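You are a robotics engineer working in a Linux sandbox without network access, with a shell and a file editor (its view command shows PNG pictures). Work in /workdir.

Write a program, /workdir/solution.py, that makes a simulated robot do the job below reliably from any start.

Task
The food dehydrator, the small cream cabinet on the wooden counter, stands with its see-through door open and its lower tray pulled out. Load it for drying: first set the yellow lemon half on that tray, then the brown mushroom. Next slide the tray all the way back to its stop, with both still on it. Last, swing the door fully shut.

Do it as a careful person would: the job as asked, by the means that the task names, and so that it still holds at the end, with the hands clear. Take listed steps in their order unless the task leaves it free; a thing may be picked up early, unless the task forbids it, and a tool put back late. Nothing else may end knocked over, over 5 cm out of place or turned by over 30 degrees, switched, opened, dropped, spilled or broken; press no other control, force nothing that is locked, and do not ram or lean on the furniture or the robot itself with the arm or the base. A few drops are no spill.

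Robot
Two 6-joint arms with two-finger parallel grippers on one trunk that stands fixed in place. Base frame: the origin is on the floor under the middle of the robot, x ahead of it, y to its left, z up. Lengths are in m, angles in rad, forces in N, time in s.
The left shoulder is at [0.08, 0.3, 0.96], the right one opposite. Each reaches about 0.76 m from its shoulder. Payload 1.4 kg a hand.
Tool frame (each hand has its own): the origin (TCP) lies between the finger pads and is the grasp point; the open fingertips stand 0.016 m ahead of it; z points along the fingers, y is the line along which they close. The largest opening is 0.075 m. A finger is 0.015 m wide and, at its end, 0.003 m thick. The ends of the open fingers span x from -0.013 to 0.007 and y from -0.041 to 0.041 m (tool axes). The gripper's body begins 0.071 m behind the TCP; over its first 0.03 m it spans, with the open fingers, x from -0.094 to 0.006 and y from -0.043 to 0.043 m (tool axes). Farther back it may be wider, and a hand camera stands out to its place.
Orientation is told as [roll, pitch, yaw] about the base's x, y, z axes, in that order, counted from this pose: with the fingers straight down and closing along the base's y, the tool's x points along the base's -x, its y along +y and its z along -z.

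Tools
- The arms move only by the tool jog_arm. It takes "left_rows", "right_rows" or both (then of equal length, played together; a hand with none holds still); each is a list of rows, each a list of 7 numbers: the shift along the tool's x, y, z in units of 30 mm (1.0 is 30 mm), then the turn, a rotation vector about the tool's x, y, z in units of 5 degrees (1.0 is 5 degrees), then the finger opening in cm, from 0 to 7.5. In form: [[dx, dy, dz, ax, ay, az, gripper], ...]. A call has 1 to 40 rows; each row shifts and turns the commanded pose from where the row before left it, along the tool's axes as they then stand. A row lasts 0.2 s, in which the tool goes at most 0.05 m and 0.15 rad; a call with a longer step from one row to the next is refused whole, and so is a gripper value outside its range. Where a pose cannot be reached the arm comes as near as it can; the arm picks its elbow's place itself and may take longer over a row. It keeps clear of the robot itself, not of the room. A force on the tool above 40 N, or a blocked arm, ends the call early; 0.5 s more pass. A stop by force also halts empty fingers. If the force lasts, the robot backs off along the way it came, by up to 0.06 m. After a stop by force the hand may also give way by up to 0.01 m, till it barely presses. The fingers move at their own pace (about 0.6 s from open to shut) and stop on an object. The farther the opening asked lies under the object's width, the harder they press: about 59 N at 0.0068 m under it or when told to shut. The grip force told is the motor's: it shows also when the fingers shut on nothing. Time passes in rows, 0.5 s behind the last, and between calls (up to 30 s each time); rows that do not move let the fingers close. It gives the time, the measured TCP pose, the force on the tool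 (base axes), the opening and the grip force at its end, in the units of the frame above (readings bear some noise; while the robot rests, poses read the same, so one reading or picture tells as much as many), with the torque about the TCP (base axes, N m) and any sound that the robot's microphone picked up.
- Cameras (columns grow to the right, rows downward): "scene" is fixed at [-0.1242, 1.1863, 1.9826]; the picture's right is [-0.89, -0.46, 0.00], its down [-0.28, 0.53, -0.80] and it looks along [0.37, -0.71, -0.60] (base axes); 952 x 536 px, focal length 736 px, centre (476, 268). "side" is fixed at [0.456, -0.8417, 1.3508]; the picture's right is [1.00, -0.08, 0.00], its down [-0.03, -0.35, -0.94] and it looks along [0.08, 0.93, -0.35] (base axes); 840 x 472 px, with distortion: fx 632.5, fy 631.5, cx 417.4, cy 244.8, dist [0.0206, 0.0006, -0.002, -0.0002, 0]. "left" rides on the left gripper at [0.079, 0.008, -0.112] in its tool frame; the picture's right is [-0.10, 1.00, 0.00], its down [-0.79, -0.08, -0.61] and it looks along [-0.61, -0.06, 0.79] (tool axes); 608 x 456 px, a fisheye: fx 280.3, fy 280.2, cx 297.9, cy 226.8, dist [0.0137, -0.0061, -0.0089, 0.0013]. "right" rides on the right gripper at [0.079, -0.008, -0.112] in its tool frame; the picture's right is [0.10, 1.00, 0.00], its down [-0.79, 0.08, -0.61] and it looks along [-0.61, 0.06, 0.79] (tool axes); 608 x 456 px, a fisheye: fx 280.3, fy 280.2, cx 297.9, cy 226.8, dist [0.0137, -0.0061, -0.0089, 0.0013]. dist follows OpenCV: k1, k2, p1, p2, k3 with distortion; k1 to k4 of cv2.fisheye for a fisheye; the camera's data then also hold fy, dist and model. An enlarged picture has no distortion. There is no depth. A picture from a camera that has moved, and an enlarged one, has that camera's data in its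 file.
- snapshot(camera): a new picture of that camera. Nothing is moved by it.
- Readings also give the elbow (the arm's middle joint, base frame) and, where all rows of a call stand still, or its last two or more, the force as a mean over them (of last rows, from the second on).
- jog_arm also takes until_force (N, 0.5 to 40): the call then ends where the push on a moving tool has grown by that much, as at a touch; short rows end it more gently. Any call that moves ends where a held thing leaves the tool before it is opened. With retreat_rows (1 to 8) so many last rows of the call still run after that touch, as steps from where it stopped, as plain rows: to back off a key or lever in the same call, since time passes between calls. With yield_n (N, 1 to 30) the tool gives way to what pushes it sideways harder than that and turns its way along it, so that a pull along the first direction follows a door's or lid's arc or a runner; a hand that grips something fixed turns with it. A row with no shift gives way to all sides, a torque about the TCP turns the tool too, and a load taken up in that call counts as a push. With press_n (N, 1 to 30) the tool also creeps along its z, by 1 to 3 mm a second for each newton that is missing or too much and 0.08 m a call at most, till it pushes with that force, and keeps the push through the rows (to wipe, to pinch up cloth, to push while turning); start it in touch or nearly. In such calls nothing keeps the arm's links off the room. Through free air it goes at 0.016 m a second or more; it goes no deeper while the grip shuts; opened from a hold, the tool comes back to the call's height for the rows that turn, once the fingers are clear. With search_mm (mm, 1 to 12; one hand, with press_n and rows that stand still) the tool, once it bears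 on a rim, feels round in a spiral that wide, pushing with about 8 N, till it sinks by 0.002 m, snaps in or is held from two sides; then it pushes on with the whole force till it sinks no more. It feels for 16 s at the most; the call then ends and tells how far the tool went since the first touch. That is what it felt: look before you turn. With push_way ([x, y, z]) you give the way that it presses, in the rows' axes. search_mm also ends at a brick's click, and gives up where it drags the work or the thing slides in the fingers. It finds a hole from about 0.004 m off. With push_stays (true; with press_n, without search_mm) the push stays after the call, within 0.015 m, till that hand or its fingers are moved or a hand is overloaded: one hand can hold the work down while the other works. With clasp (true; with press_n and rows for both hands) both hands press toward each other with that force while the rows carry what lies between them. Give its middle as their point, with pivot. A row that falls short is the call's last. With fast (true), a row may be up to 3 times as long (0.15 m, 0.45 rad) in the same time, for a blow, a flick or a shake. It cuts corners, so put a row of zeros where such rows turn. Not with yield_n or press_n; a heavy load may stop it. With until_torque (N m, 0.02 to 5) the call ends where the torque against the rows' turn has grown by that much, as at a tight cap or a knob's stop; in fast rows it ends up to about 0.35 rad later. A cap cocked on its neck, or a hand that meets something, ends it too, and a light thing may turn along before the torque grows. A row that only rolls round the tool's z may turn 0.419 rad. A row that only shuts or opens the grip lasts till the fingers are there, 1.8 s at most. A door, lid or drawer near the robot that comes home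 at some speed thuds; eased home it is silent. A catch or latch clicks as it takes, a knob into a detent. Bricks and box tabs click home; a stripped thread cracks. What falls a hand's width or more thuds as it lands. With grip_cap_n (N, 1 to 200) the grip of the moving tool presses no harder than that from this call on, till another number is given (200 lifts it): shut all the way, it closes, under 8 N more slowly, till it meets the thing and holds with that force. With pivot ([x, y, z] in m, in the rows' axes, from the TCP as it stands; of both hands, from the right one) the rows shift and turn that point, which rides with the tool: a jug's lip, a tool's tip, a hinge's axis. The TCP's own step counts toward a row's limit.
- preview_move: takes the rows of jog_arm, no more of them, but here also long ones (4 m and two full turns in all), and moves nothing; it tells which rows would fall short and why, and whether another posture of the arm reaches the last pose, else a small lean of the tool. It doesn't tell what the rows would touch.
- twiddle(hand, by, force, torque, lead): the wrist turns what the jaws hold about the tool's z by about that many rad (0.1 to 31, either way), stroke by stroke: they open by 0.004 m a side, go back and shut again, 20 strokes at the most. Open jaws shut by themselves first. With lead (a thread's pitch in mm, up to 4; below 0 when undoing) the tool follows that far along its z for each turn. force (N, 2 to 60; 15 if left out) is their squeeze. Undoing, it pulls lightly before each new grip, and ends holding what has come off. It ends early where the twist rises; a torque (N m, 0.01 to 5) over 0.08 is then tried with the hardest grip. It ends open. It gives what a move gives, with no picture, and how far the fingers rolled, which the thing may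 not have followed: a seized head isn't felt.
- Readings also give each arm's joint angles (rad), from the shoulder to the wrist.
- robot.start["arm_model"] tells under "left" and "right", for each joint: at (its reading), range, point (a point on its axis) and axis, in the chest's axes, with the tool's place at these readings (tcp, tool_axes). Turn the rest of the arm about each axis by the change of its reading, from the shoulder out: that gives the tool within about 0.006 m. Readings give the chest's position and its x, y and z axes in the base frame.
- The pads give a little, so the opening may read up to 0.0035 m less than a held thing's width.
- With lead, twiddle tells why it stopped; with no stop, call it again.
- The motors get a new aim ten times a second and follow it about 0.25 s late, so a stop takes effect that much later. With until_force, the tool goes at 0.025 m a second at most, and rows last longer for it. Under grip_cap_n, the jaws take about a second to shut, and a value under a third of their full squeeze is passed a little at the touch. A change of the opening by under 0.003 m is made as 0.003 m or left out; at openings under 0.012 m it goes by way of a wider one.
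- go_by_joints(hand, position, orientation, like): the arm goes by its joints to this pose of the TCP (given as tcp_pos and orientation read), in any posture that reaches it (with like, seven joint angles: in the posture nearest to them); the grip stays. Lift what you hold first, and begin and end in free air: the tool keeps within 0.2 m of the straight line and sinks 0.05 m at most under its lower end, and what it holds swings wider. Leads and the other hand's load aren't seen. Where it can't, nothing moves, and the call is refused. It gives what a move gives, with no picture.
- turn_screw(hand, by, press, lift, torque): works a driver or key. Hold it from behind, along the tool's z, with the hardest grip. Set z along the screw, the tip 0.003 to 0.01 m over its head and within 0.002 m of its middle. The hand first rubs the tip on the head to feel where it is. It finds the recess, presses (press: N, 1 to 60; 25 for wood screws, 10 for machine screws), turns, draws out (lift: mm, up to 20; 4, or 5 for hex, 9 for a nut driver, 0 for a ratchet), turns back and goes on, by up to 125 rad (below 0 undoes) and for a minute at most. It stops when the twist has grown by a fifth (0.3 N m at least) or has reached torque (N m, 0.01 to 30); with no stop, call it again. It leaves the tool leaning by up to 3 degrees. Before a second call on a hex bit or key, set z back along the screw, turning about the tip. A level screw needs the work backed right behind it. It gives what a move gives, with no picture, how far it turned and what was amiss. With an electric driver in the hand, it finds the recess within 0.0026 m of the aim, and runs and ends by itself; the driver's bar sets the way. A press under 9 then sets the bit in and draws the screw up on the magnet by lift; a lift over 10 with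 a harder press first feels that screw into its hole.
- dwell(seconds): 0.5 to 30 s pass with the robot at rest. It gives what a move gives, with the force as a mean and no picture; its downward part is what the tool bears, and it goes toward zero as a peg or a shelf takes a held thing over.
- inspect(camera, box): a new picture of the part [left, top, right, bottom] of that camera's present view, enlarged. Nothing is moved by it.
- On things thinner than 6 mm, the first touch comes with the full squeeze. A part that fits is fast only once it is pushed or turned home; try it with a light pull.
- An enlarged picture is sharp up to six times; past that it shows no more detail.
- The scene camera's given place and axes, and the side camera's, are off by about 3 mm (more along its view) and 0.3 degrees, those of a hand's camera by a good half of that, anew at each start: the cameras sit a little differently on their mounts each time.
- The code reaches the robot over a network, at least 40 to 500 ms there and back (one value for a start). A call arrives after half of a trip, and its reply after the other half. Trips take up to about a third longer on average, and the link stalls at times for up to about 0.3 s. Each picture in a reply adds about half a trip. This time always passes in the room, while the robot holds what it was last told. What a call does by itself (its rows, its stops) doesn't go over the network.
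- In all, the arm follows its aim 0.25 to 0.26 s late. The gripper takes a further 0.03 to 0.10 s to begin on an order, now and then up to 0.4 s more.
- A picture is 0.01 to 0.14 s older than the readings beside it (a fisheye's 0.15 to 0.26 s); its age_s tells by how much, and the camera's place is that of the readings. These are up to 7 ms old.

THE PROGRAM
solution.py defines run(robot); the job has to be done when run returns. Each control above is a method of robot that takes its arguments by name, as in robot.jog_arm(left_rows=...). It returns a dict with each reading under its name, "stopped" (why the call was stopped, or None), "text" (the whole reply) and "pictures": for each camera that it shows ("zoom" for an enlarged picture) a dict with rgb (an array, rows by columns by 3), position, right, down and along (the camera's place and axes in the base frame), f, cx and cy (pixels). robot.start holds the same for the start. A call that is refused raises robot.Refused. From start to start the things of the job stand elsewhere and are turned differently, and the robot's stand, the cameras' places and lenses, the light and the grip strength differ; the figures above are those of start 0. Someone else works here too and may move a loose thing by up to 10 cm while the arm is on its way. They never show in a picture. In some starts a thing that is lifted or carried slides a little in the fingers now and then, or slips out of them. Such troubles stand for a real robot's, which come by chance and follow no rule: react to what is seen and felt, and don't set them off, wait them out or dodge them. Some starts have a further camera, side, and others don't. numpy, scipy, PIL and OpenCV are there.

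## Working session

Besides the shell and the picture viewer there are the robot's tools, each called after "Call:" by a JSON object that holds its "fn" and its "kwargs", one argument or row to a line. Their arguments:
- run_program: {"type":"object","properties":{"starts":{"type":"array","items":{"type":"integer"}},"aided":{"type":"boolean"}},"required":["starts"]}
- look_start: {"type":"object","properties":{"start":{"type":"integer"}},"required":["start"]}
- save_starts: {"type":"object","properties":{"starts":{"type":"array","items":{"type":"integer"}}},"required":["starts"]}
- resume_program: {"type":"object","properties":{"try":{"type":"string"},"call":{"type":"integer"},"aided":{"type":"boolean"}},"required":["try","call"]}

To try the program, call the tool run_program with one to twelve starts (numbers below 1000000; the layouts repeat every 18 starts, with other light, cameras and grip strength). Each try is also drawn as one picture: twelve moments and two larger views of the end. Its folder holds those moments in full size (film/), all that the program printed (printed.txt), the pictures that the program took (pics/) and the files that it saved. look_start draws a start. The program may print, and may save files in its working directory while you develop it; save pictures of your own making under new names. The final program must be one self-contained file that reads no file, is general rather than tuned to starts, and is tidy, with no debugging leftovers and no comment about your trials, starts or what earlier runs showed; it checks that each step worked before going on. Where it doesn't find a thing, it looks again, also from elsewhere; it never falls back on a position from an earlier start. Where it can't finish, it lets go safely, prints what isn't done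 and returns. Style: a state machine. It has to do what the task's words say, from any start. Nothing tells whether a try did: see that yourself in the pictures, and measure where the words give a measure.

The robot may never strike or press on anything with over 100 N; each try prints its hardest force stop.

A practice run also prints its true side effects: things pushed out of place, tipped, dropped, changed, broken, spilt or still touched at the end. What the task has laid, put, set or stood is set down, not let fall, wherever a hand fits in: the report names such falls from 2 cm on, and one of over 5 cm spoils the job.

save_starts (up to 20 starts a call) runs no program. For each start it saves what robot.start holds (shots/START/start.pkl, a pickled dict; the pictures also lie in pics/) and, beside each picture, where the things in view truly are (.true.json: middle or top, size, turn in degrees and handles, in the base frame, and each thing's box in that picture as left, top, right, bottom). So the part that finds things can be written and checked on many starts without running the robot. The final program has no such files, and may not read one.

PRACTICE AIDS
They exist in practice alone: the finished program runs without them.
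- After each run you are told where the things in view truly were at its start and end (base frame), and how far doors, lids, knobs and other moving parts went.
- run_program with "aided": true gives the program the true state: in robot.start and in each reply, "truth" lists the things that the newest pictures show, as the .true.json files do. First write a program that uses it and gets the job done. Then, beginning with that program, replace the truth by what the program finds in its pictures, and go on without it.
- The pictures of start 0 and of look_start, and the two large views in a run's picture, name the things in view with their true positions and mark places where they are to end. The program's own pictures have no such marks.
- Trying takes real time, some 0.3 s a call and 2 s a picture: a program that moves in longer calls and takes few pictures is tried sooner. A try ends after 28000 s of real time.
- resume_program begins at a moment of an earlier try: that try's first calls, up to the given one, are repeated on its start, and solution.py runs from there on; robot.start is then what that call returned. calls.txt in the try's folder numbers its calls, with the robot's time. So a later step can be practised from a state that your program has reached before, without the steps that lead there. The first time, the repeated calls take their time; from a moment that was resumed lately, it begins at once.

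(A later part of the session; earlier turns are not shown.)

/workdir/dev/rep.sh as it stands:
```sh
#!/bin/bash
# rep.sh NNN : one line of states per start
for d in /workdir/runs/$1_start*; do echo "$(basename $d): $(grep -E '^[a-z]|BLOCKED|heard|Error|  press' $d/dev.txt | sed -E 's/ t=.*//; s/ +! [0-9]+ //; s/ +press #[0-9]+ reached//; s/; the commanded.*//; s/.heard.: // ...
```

Call:
{"fn": "run_program", "kwargs": {
  "starts": [170,171,172,173,174,175,176,177,178]
}}

```text
start 170: the program ran to its end; ended at 242 s after 119 calls; force stops 0; side effects: none; picture: runs/045_start170/film.png
truly, at the start (base frame, m): lemon half middle [0.58, -0.085, 0.915], turned -12.0 degrees; lower dehydrator tray mesh top [0.69, -0.02, 0.943], turned -90.0 degrees; mushroom middle [0.531, -0.296, 0.922], turned -106.0 degrees; lower dehydrator tray middle [0.687, -0.02, 0.943], slid to 0.16 (shut 0.0, open 0.17); dehydrator door middle [0.576, 0.161, 1.0], turned to 108.0 degrees (shut 0.0, open 110.0); tumble dryer start button middle [0.501, 0.365, 0.76], slid to -0.0 (shut 0.0, open 0.002); empty ginger ale can middle [0.545, -0.385, 0.944], turned -90.0 degrees; tumble dryer power button middle [0.501, 0.47, 0.76], slid to -0.0 (shut 0.0, open 0.002); empty lemonade can middle [0.555, -0.47, 0.944], turned -90.0 degrees; tumble dryer program dial middle [0.493, 0.625, 0.776], turned to 0.0 degrees (shut 0.0, open 315.0); rechargeable battery middle [0.625, -0.6, 0.907], turned -90.0 degrees; rechargeable battery middle [0.637, -0.64, 0.907], turned -81.0 degrees; dehydrator dial middle [0.709, -0.11, 1.13], turned to 0.0 degrees (shut 0.0, open 180.0); rechargeable battery middle [0.625, -0.68, 0.907], turned -72.0 degrees
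truly, at the end (base frame, m): lemon half middle [0.788, 0.025, 0.959], turned 10.0 degrees; lower dehydrator tray middle [0.847, -0.02, 0.943], slid to 0.0 (shut 0.0, open 0.17); dehydrator door middle [0.715, -0.025, 1.0], turned to 0.0 degrees (shut 0.0, open 110.0); dehydrator dial middle [0.709, -0.11, 1.13], turned to 0.0 degrees (shut 0.0, open 180.0); empty ginger ale can middle [0.545, -0.385, 0.944], turned -90.0 degrees; empty lemonade can middle [0.555, -0.47, 0.944], turned -90.0 degrees; tumble dryer start button middle [0.501, 0.365, 0.76], slid to -0.0 (shut 0.0, open 0.002); upper dehydrator tray middle [0.847, -0.02, 1.018], slid to 0.0 (shut 0.0, open 0.17); tumble dryer power button middle [0.501, 0.47, 0.76], slid to -0.0 (shut 0.0, open 0.002); food dehydrator middle [0.85, -0.02, 1.03], turned -90.0 degrees
truly, parts that move: lower dehydrator tray slides from 0 (shut) to 170 (open) mm: 160 at the start, -0 to 160 on the way, 0 at the end; dehydrator door turns from 0 (shut) to 110 (open) degrees: 108 at the start, 0 to 108 on the way, 0 at the end; tumble dryer start button slides from 0 (shut) to 2 (open) mm: -0 at the start, -0 to -0 on the way, -0 at the end; tumble dryer power button slides from 0 (shut) to 2 (open) mm: -0 at the start, -0 to -0 on the way, -0 at the end; tumble dryer program dial turns from 0 (shut) to 315 (open) degrees: 0 at the start, 0 to 0 on the way, 0 at the end; dehydrator dial turns from 0 (shut) to 180 (open) degrees: 0 at the start, 0 to 0 on the way, 0 at the end; upper dehydrator tray slides from 0 (shut) to 170 (open) mm: 0 at the start, 0 to 0 on the way, 0 at the end; clothes peg jaw turns from 0 (shut) to 14 (open) degrees: -0 at the start, -0 to -0 on the way, -0 at the end

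start 171: the program ran to its end; ended at 275 s after 128 calls; force stops 0; side effects: none; picture: runs/045_start171/film.png
truly, at the start (base frame, m): lemon half middle [0.624, -0.323, 0.915], turned 114.0 degrees; lower dehydrator tray mesh top [0.64, 0.08, 0.943], turned -90.0 degrees; mushroom middle [0.478, -0.344, 0.922], turned 34.0 degrees; lower dehydrator tray middle [0.637, 0.08, 0.943], slid to 0.16 (shut 0.0, open 0.17); dehydrator door middle [0.526, 0.261, 1.0], turned to 108.0 degrees (shut 0.0, open 110.0); empty ginger ale can middle [0.55, -0.428, 0.944], turned -90.0 degrees; tumble dryer start button middle [0.451, 0.465, 0.76], slid to -0.0 (shut 0.0, open 0.002); empty lemonade can middle [0.56, -0.513, 0.944], turned -90.0 degrees; tumble dryer power button middle [0.451, 0.57, 0.76], slid to -0.0 (shut 0.0, open 0.002)
truly, at the end (base frame, m): lower dehydrator tray middle [0.796, 0.08, 0.943], slid to 0.0019 (shut 0.0, open 0.17); dehydrator door middle [0.665, 0.075, 1.0], turned to 0.0 degrees (shut 0.0, open 110.0); dehydrator dial middle [0.659, -0.01, 1.13], turned to 0.0 degrees (shut 0.0, open 180.0); tumble dryer start button middle [0.451, 0.465, 0.76], slid to -0.0 (shut 0.0, open 0.002); upper dehydrator tray middle [0.797, 0.08, 1.018], slid to 0.0 (shut 0.0, open 0.17); empty ginger ale can middle [0.55, -0.428, 0.944], turned -90.0 degrees; tumble dryer power button middle [0.451, 0.57, 0.76], slid to -0.0 (shut 0.0, open 0.002); food dehydrator middle [0.8, 0.08, 1.03], turned -90.0 degrees
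truly, parts that move: lower dehydrator tray slides from 0 (shut) to 170 (open) mm: 160 at the start, 1.9 to 160 on the way, 1.9 at the end; dehydrator door turns from 0 (shut) to 110 (open) degrees: 108 at the start, -0 to 108 on the way, 0 at the end; tumble dryer start button slides from 0 (shut) to 2 (open) mm: -0 at the start, -0 to -0 on the way, -0 at the end; tumble dryer power button slides from 0 (shut) to 2 (open) mm: -0 at the start, -0 to -0 on the way, -0 at the end; dehydrator dial turns from 0 (shut) to 180 (open) degrees: 0 at the start, 0 to 0 on the way, 0 at the end; charger switch turns from -7 (shut) to 7 (open) degrees: -7 at the start, -7 to -7 on the way, -7 at the end; left charger contact slides from 0 (shut) to 7 (open) mm: -0 at the start, -0 to -0 on the way, -0 at the end; right charger contact slides from 0 (shut) to 7 (open) mm: -0 at the start, -0 to -0 on the way, -0 at the end

start 172: the program ran to its end; ended at 226 s after 104 calls; force stops 0; side effects: none; picture: runs/045_start172/film.png
truly, at the start (base frame, m): lemon half middle [0.527, -0.264, 0.915], turned -121.0 degrees; lower dehydrator tray mesh top [0.64, 0.03, 0.943], turned -90.0 degrees; mushroom middle [0.629, -0.352, 0.922], turned 41.0 degrees; lower dehydrator tray middle [0.637, 0.03, 0.943], slid to 0.16 (shut 0.0, open 0.17); dehydrator door middle [0.526, 0.211, 1.0], turned to 108.0 degrees (shut 0.0, open 110.0); tumble dryer start button middle [0.451, 0.415, 0.76], slid to -0.0 (shut 0.0, open 0.002); empty ginger ale can middle [0.55, -0.454, 0.944], turned -90.0 degrees; tumble dryer power button middle [0.451, 0.52, 0.76], slid to -0.0 (shut 0.0, open 0.002); empty lemonade can middle [0.56, -0.539, 0.944], turned -90.0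 degrees; tumble dryer program dial middle [0.443, 0.675, 0.776], turned to 0.0 degrees (shut 0.0, open 315.0); upper dehydrator tray middle [0.797, 0.03, 1.018], slid to 0.0 (shut 0.0, open 0.17); dehydrator dial middle [0.659, -0.06, 1.13], turned to 0.0 degrees (shut 0.0, open 180.0); rechargeable battery middle [0.63, -0.669, 0.907], turned -90.0 degrees; face cloth middle [0.752, 0.673, 0.857], its own corners [[0.653, 0.571, 0.856], [0.847, 0.573, 0.858], [0.847, 0.767, 0.857], [0.653, 0.767, 0.857]], 100% lying open
truly, at the end (base frame, m): lower dehydrator tray middle [0.797, 0.03, 0.943], slid to 0.0 (shut 0.0, open 0.17); dehydrator door middle [0.665, 0.025, 1.0], turned to 0.0 degrees (shut 0.0, open 110.0); dehydrator dial middle [0.659, -0.06, 1.13], turned to 0.0 degrees (shut 0.0, open 180.0); tumble dryer start button middle [0.451, 0.415, 0.76], slid to -0.0 (shut 0.0, open 0.002); empty ginger ale can middle [0.55, -0.454, 0.944], turned -90.0 degrees; upper dehydrator tray middle [0.797, 0.03, 1.018], slid to 0.0 (shut 0.0, open 0.17); tumble dryer power button middle [0.451, 0.52, 0.76], slid to -0.0 (shut 0.0, open 0.002); food dehydrator middle [0.8, 0.03, 1.03], turned -90.0 degrees
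truly, parts that move: lower dehydrator tray slides from 0 (shut) to 170 (open) mm: 160 at the start, -0 to 160 on the way, 0 at the end; dehydrator door turns from 0 (shut) to 110 (open) degrees: 108 at the start, 0 to 108 on the way, 0 at the end; tumble dryer start button slides from 0 (shut) to 2 (open) mm: -0 at the start, -0 to -0 on the way, -0 at the end; tumble dryer power button slides from 0 (shut) to 2 (open) mm: -0 at the start, -0 to -0 on the way, -0 at the end; tumble dryer program dial turns from 0 (shut) to 315 (open) degrees: 0 at the start, 0 to 0 on the way, 0 at the end; upper dehydrator tray slides from 0 (shut) to 170 (open) mm: 0 at the start, 0 to 0 on the way, 0 at the end; dehydrator dial turns from 0 (shut) to 180 (open) degrees: 0 at the start, 0 to 0 on the way, 0 at the end; clothes peg jaw turns from 0 (shut) to 14 (open) degrees: -0 at the start, -0 to -0 on the way, -0 at the end

start 173: the program ran to its end; ended at 341 s after 154 calls; force stops 0; side effects: none; picture: runs/045_start173/film.png
truly, at the start (base frame, m): lemon half middle [0.5, -0.08, 0.915], turned 65.0 degrees; lower dehydrator tray mesh top [0.64, -0.02, 0.943], turned -90.0 degrees; mushroom middle [0.587, -0.176, 0.922], turned 76.0 degrees; lower dehydrator tray middle [0.637, -0.02, 0.943], slid to 0.16 (shut 0.0, open 0.17); dehydrator door middle [0.526, 0.161, 1.0], turned to 108.0 degrees (shut 0.0, open 110.0); tumble dryer start button middle [0.451, 0.365, 0.76], slid to -0.0 (shut 0.0, open 0.002); empty ginger ale can middle [0.55, -0.279, 0.944], turned -90.0 degrees; empty lemonade can middle [0.56, -0.364, 0.944], turned -90.0 degrees; tumble dryer power button middle [0.451, 0.47, 0.76], slid to -0.0 (shut 0.0, open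 0.002); rechargeable battery middle [0.63, -0.494, 0.907], turned -90.0 degrees; rechargeable battery middle [0.642, -0.534, 0.907], turned -81.0 degrees; tumble dryer program dial middle [0.443, 0.625, 0.776], turned to 0.0 degrees (shut 0.0, open 315.0); rechargeable battery middle [0.63, -0.574, 0.907], turned -72.0 degrees; rechargeable battery middle [0.642, -0.614, 0.907], turned -63.0 degrees; dehydrator dial middle [0.659, -0.11, 1.13], turned to 0.0 degrees (shut 0.0, open 180.0); empty tonic can middle [0.54, -0.694, 0.944], turned 0.0 degrees
truly, at the end (base frame, m): lower dehydrator tray middle [0.797, -0.02, 0.943], slid to 0.0 (shut 0.0, open 0.17); dehydrator door middle [0.664, -0.025, 1.0], turned to 0.0 degrees (shut 0.0, open 110.0); empty ginger ale can middle [0.55, -0.279, 0.944], turned -90.0 degrees; dehydrator dial middle [0.659, -0.11, 1.13], turned to 0.0 degrees (shut 0.0, open 180.0); empty lemonade can middle [0.56, -0.364, 0.944], turned -90.0 degrees; tumble dryer start button middle [0.451, 0.365, 0.76], slid to -0.0 (shut 0.0, open 0.002); upper dehydrator tray middle [0.797, -0.02, 1.018], slid to 0.0 (shut 0.0, open 0.17); tumble dryer power button middle [0.451, 0.47, 0.76], slid to -0.0 (shut 0.0, open 0.002); food dehydrator middle [0.8, -0.02, 1.03], turned -90.0 degrees
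truly, parts that move: lower dehydrator tray slides from 0 (shut) to 170 (open) mm: 160 at the start, -0 to 160 on the way, 0 at the end; dehydrator door turns from 0 (shut) to 110 (open) degrees: 108 at the start, 0 to 108 on the way, 0 at the end; tumble dryer start button slides from 0 (shut) to 2 (open) mm: -0 at the start, -0 to -0 on the way, -0 at the end; tumble dryer power button slides from 0 (shut) to 2 (open) mm: -0 at the start, -0 to -0 on the way, -0 at the end; tumble dryer program dial turns from 0 (shut) to 315 (open) degrees: 0 at the start, 0 to 0 on the way, 0 at the end; dehydrator dial turns from 0 (shut) to 180 (open) degrees: 0 at the start, 0 to 0 on the way, 0 at the end; upper dehydrator tray slides from 0 (shut) to 170 (open) mm: 0 at the start, 0 to 0 on the way, 0 at the end; clothes peg jaw turns from 0 (shut) to 14 (open) degrees: -0 at the start, -0 to -0 on the way, -0 at the end

start 174: the program ran to its end; ended at 329 s after 158 calls; force stops 0; side effects: none; picture: runs/045_start174/film.png
truly, at the start (base frame, m): lemon half middle [0.553, -0.293, 0.915], turned -136.0 degrees; lower dehydrator tray mesh top [0.69, 0.03, 0.943], turned -90.0 degrees; mushroom middle [0.683, -0.318, 0.922], turned 95.0 degrees; lower dehydrator tray middle [0.687, 0.03, 0.943], slid to 0.16 (shut 0.0, open 0.17); dehydrator door middle [0.576, 0.211, 1.0], turned to 108.0 degrees (shut 0.0, open 110.0); tumble dryer start button middle [0.501, 0.415, 0.76], slid to -0.0 (shut 0.0, open 0.002); empty ginger ale can middle [0.6, -0.49, 0.944], turned -90.0 degrees; tumble dryer power button middle [0.501, 0.52, 0.76], slid to -0.0 (shut 0.0, open 0.002); empty lemonade can middle [0.61, -0.575, 0.944], turned -90.0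 degrees; tumble dryer program dial middle [0.493, 0.675, 0.776], turned to 0.0 degrees (shut 0.0, open 315.0)
truly, at the end (base frame, m): lower dehydrator tray middle [0.847, 0.03, 0.943], slid to 0.0 (shut 0.0, open 0.17); dehydrator door middle [0.715, 0.025, 1.0], turned to 0.0 degrees (shut 0.0, open 110.0); dehydrator dial middle [0.709, -0.06, 1.13], turned to 0.0 degrees (shut 0.0, open 180.0); tumble dryer start button middle [0.501, 0.415, 0.76], slid to -0.0 (shut 0.0, open 0.002); upper dehydrator tray middle [0.847, 0.03, 1.018], slid to 0.0 (shut 0.0, open 0.17); tumble dryer power button middle [0.501, 0.52, 0.76], slid to -0.0 (shut 0.0, open 0.002); food dehydrator middle [0.85, 0.03, 1.03], turned -90.0 degrees; empty ginger ale can middle [0.6, -0.49, 0.944], turned -90.0 degrees
truly, parts that move: lower dehydrator tray slides from 0 (shut) to 170 (open) mm: 160 at the start, -0 to 160 on the way, 0 at the end; dehydrator door turns from 0 (shut) to 110 (open) degrees: 108 at the start, 0 to 108 on the way, 0 at the end; tumble dryer start button slides from 0 (shut) to 2 (open) mm: -0 at the start, -0 to -0 on the way, -0 at the end; tumble dryer power button slides from 0 (shut) to 2 (open) mm: -0 at the start, -0 to -0 on the way, -0 at the end; tumble dryer program dial turns from 0 (shut) to 315 (open) degrees: 0 at the start, 0 to 0 on the way, 0 at the end; dehydrator dial turns from 0 (shut) to 180 (open) degrees: 0 at the start, 0 to 0 on the way, 0 at the end; charger switch turns from -7 (shut) to 7 (open) degrees: -7 at the start, -7 to -7 on the way, -7 at the end; upper dehydrator tray slides from 0 (shut) to 170 (open) mm: 0 at the start, 0 to 0 on the way, 0 at the end

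start 175: the program ran to its end; ended at 325 s after 157 calls; force stops 0; side effects: none; picture: runs/045_start175/film.png
truly, at the start (base frame, m): lemon half middle [0.608, -0.196, 0.915], turned 4.0 degrees; lower dehydrator tray mesh top [0.64, 0.08, 0.943], turned -90.0 degrees; mushroom middle [0.621, -0.325, 0.922], turned 159.0 degrees; lower dehydrator tray middle [0.637, 0.08, 0.943], slid to 0.16 (shut 0.0, open 0.17); dehydrator door middle [0.526, 0.261, 1.0], turned to 108.0 degrees (shut 0.0, open 110.0); empty ginger ale can middle [0.55, -0.401, 0.944], turned -90.0 degrees; empty lemonade can middle [0.56, -0.486, 0.944], turned -90.0 degrees; tumble dryer start button middle [0.451, 0.465, 0.76], slid to -0.0 (shut 0.0, open 0.002); tumble dryer power button middle [0.451, 0.57, 0.76], slid to -0.0 (shut 0.0, open 0.002); rechargeable battery middle [0.63, -0.616, 0.907], turned -90.0 degrees; rechargeable battery middle [0.642, -0.656, 0.907], turned -81.0 degrees
truly, at the end (base frame, m): dehydrator door middle [0.664, 0.075, 1.0], turned to 0.0 degrees (shut 0.0, open 110.0); dehydrator dial middle [0.659, -0.01, 1.13], turned to 0.0 degrees (shut 0.0, open 180.0); tumble dryer start button middle [0.451, 0.465, 0.76], slid to -0.0 (shut 0.0, open 0.002); empty ginger ale can middle [0.55, -0.401, 0.944], turned -90.0 degrees; tumble dryer power button middle [0.451, 0.57, 0.76], slid to -0.0 (shut 0.0, open 0.002); food dehydrator middle [0.8, 0.08, 1.03], turned -90.0 degrees
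truly, parts that move: lower dehydrator tray slides from 0 (shut) to 170 (open) mm: 160 at the start, 0.8 to 160 on the way, 0.8 at the end; dehydrator door turns from 0 (shut) to 110 (open) degrees: 108 at the start, 0 to 108 on the way, 0 at the end; tumble dryer start button slides from 0 (shut) to 2 (open) mm: -0 at the start, -0 to -0 on the way, -0 at the end; tumble dryer power button slides from 0 (shut) to 2 (open) mm: -0 at the start, -0 to -0 on the way, -0 at the end; dehydrator dial turns from 0 (shut) to 180 (open) degrees: 0 at the start, 0 to 0 on the way, 0 at the end; upper dehydrator tray slides from 0 (shut) to 170 (open) mm: 0 at the start, 0 to 0 on the way, 0 at the end; left charger contact slides from 0 (shut) to 7 (open) mm: -0 at the start, -0 to -0 on the way, -0 at the end; charger switch turns from -7 (shut) to 7 (open) degrees: -7 at the start, -7 to -7 on the way, -7 at the end
the right arm: stopped in row 17 (right hand): the held thing left the tool; the commanded pose is now the measured one
the right arm: stopped in row 14 (right hand): the held thing left the tool; the commanded pose is now the measured one

start 176: the program ran to its end; ended at 236 s after 103 calls; force stops 0; side effects: none; picture: runs/045_start176/film.png
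truly, at the start (base frame, m): lemon half middle [0.534, -0.305, 0.915], turned -155.0 degrees; lower dehydrator tray mesh top [0.69, 0.03, 0.943], turned -90.0 degrees; mushroom middle [0.653, -0.359, 0.922], turned -173.0 degrees; lower dehydrator tray middle [0.687, 0.03, 0.943], slid to 0.16 (shut 0.0, open 0.17); dehydrator door middle [0.576, 0.211, 1.0], turned to 108.0 degrees (shut 0.0, open 110.0); tumble dryer start button middle [0.501, 0.415, 0.76], slid to -0.0 (shut 0.0, open 0.002); empty ginger ale can middle [0.6, -0.486, 0.944], turned -90.0 degrees; empty lemonade can middle [0.61, -0.571, 0.944], turned -90.0 degrees; tumble dryer power button middle [0.501, 0.52, 0.76], slid to -0.0 (shut 0.0, open 0.002); rechargeable battery middle [0.68, -0.701, 0.907], turned -90.0 degrees; rechargeable battery middle [0.692, -0.741, 0.907], turned -81.0 degrees; tumble dryer program dial middle [0.493, 0.675, 0.776], turned to 0.0 degrees (shut 0.0, open 315.0); rechargeable battery middle [0.68, -0.781, 0.907], turned -72.0 degrees
truly, at the end (base frame, m): lower dehydrator tray middle [0.847, 0.03, 0.943], slid to 0.0002 (shut 0.0, open 0.17); dehydrator door middle [0.715, 0.025, 1.0], turned to 0.0 degrees (shut 0.0, open 110.0); dehydrator dial middle [0.709, -0.06, 1.13], turned to 0.0 degrees (shut 0.0, open 180.0); tumble dryer start button middle [0.501, 0.415, 0.76], slid to -0.0 (shut 0.0, open 0.002); upper dehydrator tray middle [0.847, 0.03, 1.018], slid to 0.0 (shut 0.0, open 0.17); tumble dryer power button middle [0.501, 0.52, 0.76], slid to -0.0 (shut 0.0, open 0.002); food dehydrator middle [0.85, 0.03, 1.03], turned -90.0 degrees; empty ginger ale can middle [0.6, -0.486, 0.944], turned -90.0 degrees
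truly, parts that move: lower dehydrator tray slides from 0 (shut) to 170 (open) mm: 160 at the start, -0 to 160 on the way, 0.2 at the end; dehydrator door turns from 0 (shut) to 110 (open) degrees: 108 at the start, 0 to 108 on the way, 0 at the end; tumble dryer start button slides from 0 (shut) to 2 (open) mm: -0 at the start, -0 to -0 on the way, -0 at the end; tumble dryer power button slides from 0 (shut) to 2 (open) mm: -0 at the start, -0 to -0 on the way, -0 at the end; tumble dryer program dial turns from 0 (shut) to 315 (open) degrees: 0 at the start, 0 to 0 on the way, 0 at the end; dehydrator dial turns from 0 (shut) to 180 (open) degrees: 0 at the start, 0 to 0 on the way, 0 at the end; charger switch turns from -7 (shut) to 7 (open) degrees: -7 at the start, -7 to -7 on the way, -7 at the end; upper dehydrator tray slides from 0 (shut) to 170 (open) mm: 0 at the start, 0 to 0 on the way, 0 at the end

start 177: the program ran to its end; ended at 324 s after 160 calls; force stops 0; side effects: none; picture: runs/045_start177/film.png
truly, at the start (base frame, m): lemon half middle [0.683, -0.169, 0.915], turned -145.0 degrees; lower dehydrator tray mesh top [0.69, 0.03, 0.943], turned -90.0 degrees; mushroom middle [0.649, -0.305, 0.922], turned -5.0 degrees; lower dehydrator tray middle [0.687, 0.03, 0.943], slid to 0.16 (shut 0.0, open 0.17); dehydrator door middle [0.576, 0.211, 1.0], turned to 108.0 degrees (shut 0.0, open 110.0); empty ginger ale can middle [0.6, -0.387, 0.944], turned -90.0 degrees; tumble dryer start button middle [0.501, 0.415, 0.76], slid to -0.0 (shut 0.0, open 0.002); empty lemonade can middle [0.61, -0.472, 0.944], turned -90.0 degrees; tumble dryer power button middle [0.501, 0.52, 0.76], slid to -0.0 (shut 0.0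, open 0.002); rechargeable battery middle [0.68, -0.602, 0.907], turned -90.0 degrees; tumble dryer program dial middle [0.493, 0.675, 0.776], turned to 0.0 degrees (shut 0.0, open 315.0)
truly, at the end (base frame, m): lower dehydrator tray middle [0.847, 0.03, 0.943], slid to 0.0 (shut 0.0, open 0.17); dehydrator door middle [0.714, 0.025, 1.0], turned to 0.0 degrees (shut 0.0, open 110.0); dehydrator dial middle [0.709, -0.06, 1.13], turned to 0.0 degrees (shut 0.0, open 180.0); empty ginger ale can middle [0.6, -0.387, 0.944], turned -90.0 degrees; tumble dryer start button middle [0.501, 0.415, 0.76], slid to -0.0 (shut 0.0, open 0.002); upper dehydrator tray middle [0.847, 0.03, 1.018], slid to 0.0 (shut 0.0, open 0.17); tumble dryer power button middle [0.501, 0.52, 0.76], slid to -0.0 (shut 0.0, open 0.002); empty lemonade can middle [0.61, -0.472, 0.944], turned -90.0 degrees; food dehydrator middle [0.85, 0.03, 1.03], turned -90.0 degrees
truly, parts that move: lower dehydrator tray slides from 0 (shut) to 170 (open) mm: 160 at the start, -0 to 160 on the way, 0 at the end; dehydrator door turns from 0 (shut) to 110 (open) degrees: 108 at the start, -0 to 108 on the way, 0 at the end; tumble dryer start button slides from 0 (shut) to 2 (open) mm: -0 at the start, -0 to -0 on the way, -0 at the end; tumble dryer power button slides from 0 (shut) to 2 (open) mm: -0 at the start, -0 to -0 on the way, -0 at the end; tumble dryer program dial turns from 0 (shut) to 315 (open) degrees: 0 at the start, 0 to 0 on the way, 0 at the end; dehydrator dial turns from 0 (shut) to 180 (open) degrees: 0 at the start, 0 to 0 on the way, 0 at the end; upper dehydrator tray slides from 0 (shut) to 170 (open) mm: 0 at the start, 0 to 0 on the way, 0 at the end; clothes peg jaw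 turns from 0 (shut) to 14 (open) degrees: -0 at the start, -0 to -0 on the way, -0 at the end

start 178: the program ran to its end; ended at 264 s after 154 calls; force stops 0; side effects: lemon half on the floor; lemon half was dropped, not set down; picture: runs/045_start178/film.png
truly, at the start (base frame, m): lemon half middle [0.594, -0.238, 0.915], turned -14.0 degrees; lower dehydrator tray mesh top [0.74, -0.02, 0.943], turned -90.0 degrees; mushroom middle [0.624, -0.394, 0.922], turned -92.0 degrees; lower dehydrator tray middle [0.737, -0.02, 0.943], slid to 0.16 (shut 0.0, open 0.17); dehydrator door middle [0.626, 0.161, 1.0], turned to 108.0 degrees (shut 0.0, open 110.0); tumble dryer start button middle [0.551, 0.365, 0.76], slid to -0.0 (shut 0.0, open 0.002); tumble dryer power button middle [0.551, 0.47, 0.76], slid to -0.0 (shut 0.0, open 0.002); empty ginger ale can middle [0.65, -0.522, 0.944], turned -90.0 degrees; tumble dryer program dial middle [0.543, 0.625, 0.776], turned to 0.0 degrees (shut 0.0, open 315.0); empty lemonade can middle [0.66, -0.607, 0.944], turned -90.0 degrees
truly, at the end (base frame, m): lemon half middle [0.101, -0.256, 0.015], turned 156.0 degrees; lower dehydrator tray mesh top [0.74, -0.02, 0.943], turned -90.0 degrees; mushroom middle [0.624, -0.394, 0.922], turned -92.0 degrees; lower dehydrator tray middle [0.737, -0.02, 0.943], slid to 0.16 (shut 0.0, open 0.17); dehydrator door middle [0.626, 0.161, 1.0], turned to 108.0 degrees (shut 0.0, open 110.0); empty ginger ale can middle [0.65, -0.522, 0.944], turned -90.0 degrees; empty lemonade can middle [0.66, -0.607, 0.944], turned -90.0 degrees; tumble dryer start button middle [0.551, 0.365, 0.76], slid to -0.0 (shut 0.0, open 0.002); tumble dryer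 power button middle [0.551, 0.47, 0.76], slid to -0.0 (shut 0.0, open 0.002); dehydrator dial middle [0.759, -0.11, 1.13], turned to 0.0 degrees (shut 0.0, open 180.0); rechargeable battery middle [0.73, -0.737, 0.907], turned -90.0 degrees
truly, parts that move: lower dehydrator tray slides from 0 (shut) to 170 (open) mm: 160 at the start, 160 to 160 on the way, 160 at the end; dehydrator door turns from 0 (shut) to 110 (open) degrees: 108 at the start, 108 to 108 on the way, 108 at the end; tumble dryer start button slides from 0 (shut) to 2 (open) mm: -0 at the start, -0 to -0 on the way, -0 at the end; tumble dryer power button slides from 0 (shut) to 2 (open) mm: -0 at the start, -0 to -0 on the way, -0 at the end; tumble dryer program dial turns from 0 (shut) to 315 (open) degrees: 0 at the start, 0 to 0 on the way, 0 at the end; dehydrator dial turns from 0 (shut) to 180 (open) degrees: 0 at the start, 0 to 0 on the way, 0 at the end; upper dehydrator tray slides from 0 (shut) to 170 (open) mm: 0 at the start, 0 to 0 on the way, 0 at the end
the right arm: stopped in row 10 (right hand): the held thing left the tool; the commanded pose is now the measured one
the right arm: stopped in row 10 (right hand): the held thing left the tool; the commanded pose is now the measured one
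Not done: lemon half on the tray, mushroom on the tray, tray slid in, door shut
```

```bash
cd /workdir/dev; ./rep.sh 045 | cut -c1-520; head -75 ../runs/045_start178/dev.txt | cut -c1-175
```

```text
045_start170: locate PICK PICK survey push_tray  -2.6 locate survey swing_door check_door swing_door {'click'}  4.5 check_door end 240.9 
045_start171: locate PICK PICK survey push_tray  -4.4 locate survey look_again locate survey look_again locate survey look_again locate survey swing_door {'click'}  4.5 check_door end 272.5 
045_start172: locate PICK PICK survey push_tray  -1.7 locate survey swing_door {'click'}  4.4 check_door end 224.7 
045_start173: locate PICK survey approach close_in survey approach close_in survey approach close_in PICK survey push_tray  -4.2 locate survey swing_door {'click'}  13.2 check_door end 338.7 
045_start174: locate PICK PICK survey push_tray  -1.9 locate survey push_tray  -0.4 locate survey look_again locate survey look_again locate survey look_again locate survey swing_door {'click'}  5.2 check_door end 327.2 
045_start175: locate survey approach close_in survey approach close_in take carry    BLOCKED the right arm: stopped in row 17 (right hand): the held thing left the tool recover survey approach close_in take carry    BLOCKED the right arm: stopped in row 14 (right hand): the held thing left the tool recover PICK PICK survey push_tray  -3.9 locate survey swing_door {'click'}  7.3 check_door end 323.8 
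045_start176: locate PICK PICK survey push_tray  -6.2 locate survey swing_door {'click'}  -0.4 check_door end 233.6 
045_start177: locate survey approach close_in PICK PICK survey push_tray {'thud'}  -4.4 locate survey look_again locate survey look_again locate survey look_again locate survey swing_door {'click'}  9.4 check_door end 322.1 
045_start178: locate survey approach close_in take    BLOCKED the right arm: stopped in row 10 (right hand): the held thing left the tool recover survey approach close_in take {'stopped': 'stopped in row 10 (right hand): the held thing left the tool    BLOCKED the right arm: stopped in row 10 (right hand): the held thing left the tool recover survey look_again locate survey look_again locate survey look_again locate survey look_again locate survey look_again locate survey look_again locate survey look_again locate 
locate t=0.0 mt None
    find_door #4 108.0 true None
survey t=0.0 mt None
    follow #5 r at [-300.3 -260.5  171.4] [10.3 42.1] miss [-0.3 -0.5  1.4] F [-0.7  0.  -2. ] w 75.0 f 0.0
    sight_cabinet #6 share 0.87 shift [-4.1 -1.8  6.2] turn [-0.1 -1.7  3.6]
    find_tray #8 160 true None
    find_cans #8 [[-123.0, -498.0], [-117.0, -576.0], [-111.0, -654.0], [-69.0, -696.0]]
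    find_food #8 lemon half [-175.1 -217.5   15.6] tilt 0 score 0.97 
    find_food #8 mushroom [-145.9 -373.    23.5] tilt 0 score 0.76 
approach t=8.3 mt None
    open_to #9 75.0 w 75.0 f 0.1
    follow #10 r at [-222.3 -221.8   49.1] [ 6.3 46.8] miss [-1.9  0.7 -4.4] F [-0.7 -0.3  0.6] w 75.0 f 0.0
close_in t=22.3 mt None grasp [ 6.5 47.5] app [-38.6  -4.4  38.9] merit 24
    sight_cabinet #11 share 0.83 shift [ 0.7 -3.  -2.7] turn [-0.1  0.1 -0. ]
    spot_food #11 lemon half [-174.3 -218.4   15.8] tilt 0 [ 0.8 -0.9  0.2] 
    follow #12 r at [-220.4 -223.6   50.4] [ 6.6 47.1] miss [-0.9 -0.3 -3.2] F [-0.3 -0.4 -2.6] w 75.0 f 0.0
    follow #13 r at [-196.3 -221.1   36.4] [ 6.4 48. ] miss [ 2.  -0.1  4.1] F [-3.8 -0.2 -0.5] w 75.0 f 0.1
    follow #14 r at [-189.8 -220.1   24.7] [ 6.5 48. ] miss [-1.2 -0.1  2.2] F [-4.3 -0.8  0.2] w 75.0 f 0.1
    follow #15 r at [-182.3 -219.3   16.9] [ 6.4 48.1] miss [-1.4 -0.2  2.1] F [-4.3 -0.7  0.5] w 75.0 f 0.1
    spot_food #16 lemon half [-172.3 -218.    15.5] tilt 0 [ 2.   0.4 -0.4] 
take t=30.1 mt None
    open_to #18 58.8 w 60.0 f 0.1
    open_to #19 50.2 w 54.3 f 6.1
    ! 20 {'stopped': 'stopped in row 10 (right hand): the held thing left the tool; the commanded pose is now the measured one', 'stopped in row 10 (right hand)': 'the held th
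   BLOCKED the right arm: stopped in row 10 (right hand): the held thing left the tool; the commanded pose is now the measured one
recover t=37.9 mt None
    follow #21 r at [-207.8 -222.5   57.2] [ 5.9 48.2] miss [-0.3 -0.5 -2.4] F [-0.1  0.2 -2.5] w 48.6 f 0.2
    open_to #22 70.8 w 70.5 f 0.2
survey t=41.0 mt None
    follow #23 r at [-300.7 -259.8  169.1] [10.2 41.9] miss [-0.7  0.2 -0.9] F [-0.2  1.  -3.2] w 70.5 f 0.0
    sight_cabinet #24 share 0.89 shift [-0.   1.9  1.4] turn [ 0.1 -0.1  0.3]
    find_tray #26 160 true None
    find_cans #26 [[-123.0, -498.0], [-117.0, -576.0], [-117.0, -642.0]]
    find_food #26 lemon half [-195.6 -220.7   15.7] tilt 0 score 0.99 
    find_food #26 mushroom [-145.8 -373.3   23.5] tilt 0 score 0.76 
approach t=45.1 mt None
    open_to #27 75.0 w 75.0 f 0.0
    follow #28 r at [-242.2 -214.3   52.1] [-8.2 47. ] miss [-1.6 -0.6 -1.4] F [-1.2  0.4  1.7] w 75.0 f 0.0
close_in t=58.7 mt None grasp [-8.6 47.5] app [-38.4   5.8  38.9] merit 24
    sight_cabinet #29 share 0.74 shift [-0.8 -0.7 -2.2] turn [ 0.1 -0.  -0.2]
    spot_food #29 lemon half [-195.2 -218.9   14.4] tilt 0 [ 0.4  1.9 -1.3] 
    follow #30 r at [-238.3 -212.    52.7] [-9.4 47.7] miss [ 1.9 -0.2  0.5] F [3.5 1.1 2. ] w 75.0 f 0.0
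    follow #31 r at [-218.3 -214.4   32. ] [-8.1 47.8] miss [0.8 0.8 1.2] F [2.  2.2 1.6] w 75.0 f 0.0
    follow #32 r at [-211.5 -216.2   20.1] [-8.1 47.5] miss [-2.   0.4 -0.9] F [-4.5 -1.3  0.1] w 75.0 f 0.1
    follow #33 r at [-202.  -217.7   15.5] [-8.1 47.9] miss [-0.2  0.1  2.2] F [-5.7 -0.4  0.2] w 75.0 f 0.0
    spot_food #34 lemon half [-194.5 -220.7   14.6] tilt 0 [ 0.8 -1.9  0.2] 
take t=66.5 mt None
    open_to #36 58.8 w 60.0 f 0.0
    open_to #37 50.2 w 53.7 f 8.1
    ! 38 {'stopped': 'stopped in row 10 (right hand): the held thing left the tool; the commanded pose is now the measured one', 'heard': 'thud', 'stopped in row 10 (right han
   BLOCKED the right arm: stopped in row 10 (right hand): the held thing left the tool; the commanded pose is now the measured one
recover t=74.9 mt None
    follow #39 r at [-225.5 -215.5   58.4] [-7.7 48.2] miss [-0.2 -0.3 -1. ] F [ 0.5 -0.8 -2.8] w 51.0 f 0.0
    open_to #40 70.8 w 71.1 f 0.0
survey t=77.9 mt None
    follow #41 r at [-300.  -259.6  170.2] [10.1 42. ] miss [-0.   0.4  0.2] F [-0.2  1.  -2.3] w 71.1 f 0.2
    sight_cabinet #42 share 0.89 shift [0.  1.2 1.5] turn [-0.  -0.2  0.2]
    find_tray #44 160 true None
    find_cans #44 [[-123.0, -498.0], [-117.0, -576.0], [-117.0, -642.0], [-81.0, -684.0]]
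    find_food #44 lemon half [  58.7 -616.4   15.1] tilt 0 score 0.20 
    find_food #44 mushroom [-145.9 -372.7   23.5] tilt 0 score 0.76 
look_again t=82.0 mt None
    follow #45 r at [-281.5 -119.9  136.9] [ 5.6 43.9] miss [-1.5  0.1 -3.1] F [-4.3 -2.9 -1.6] w 71.1 f 0.1
locate t=92.4 mt None
    find_door #49 108.0 true None
survey t=92.4 mt None
    sight_cabinet #50 share 0.78 shift [-1.8 -1.5 -1.2] turn [-0.3  0.2  0. ]
    find_tray #52 160 true None
    find_cans #52 [[-123.0, -498.0], [-117.0, -576.0]]
    find_food #52 lemon half [  62.2 -734.3   15. ] tilt 155 score 0.25 
    find_food #52 mushroom [-146.1 -371.8   23. ] tilt 0 score 0.78 
look_again t=92.4 mt None
    follow #53 r at [-301.3 -400.5  170.3] [14.9 39.9] miss [-1.3 -0.5  0.3] F [-3.5  2.4 -3.4] w 71.1 f 0.1
locate t=105.5 mt None
    find_door #57 108.0 true None
```

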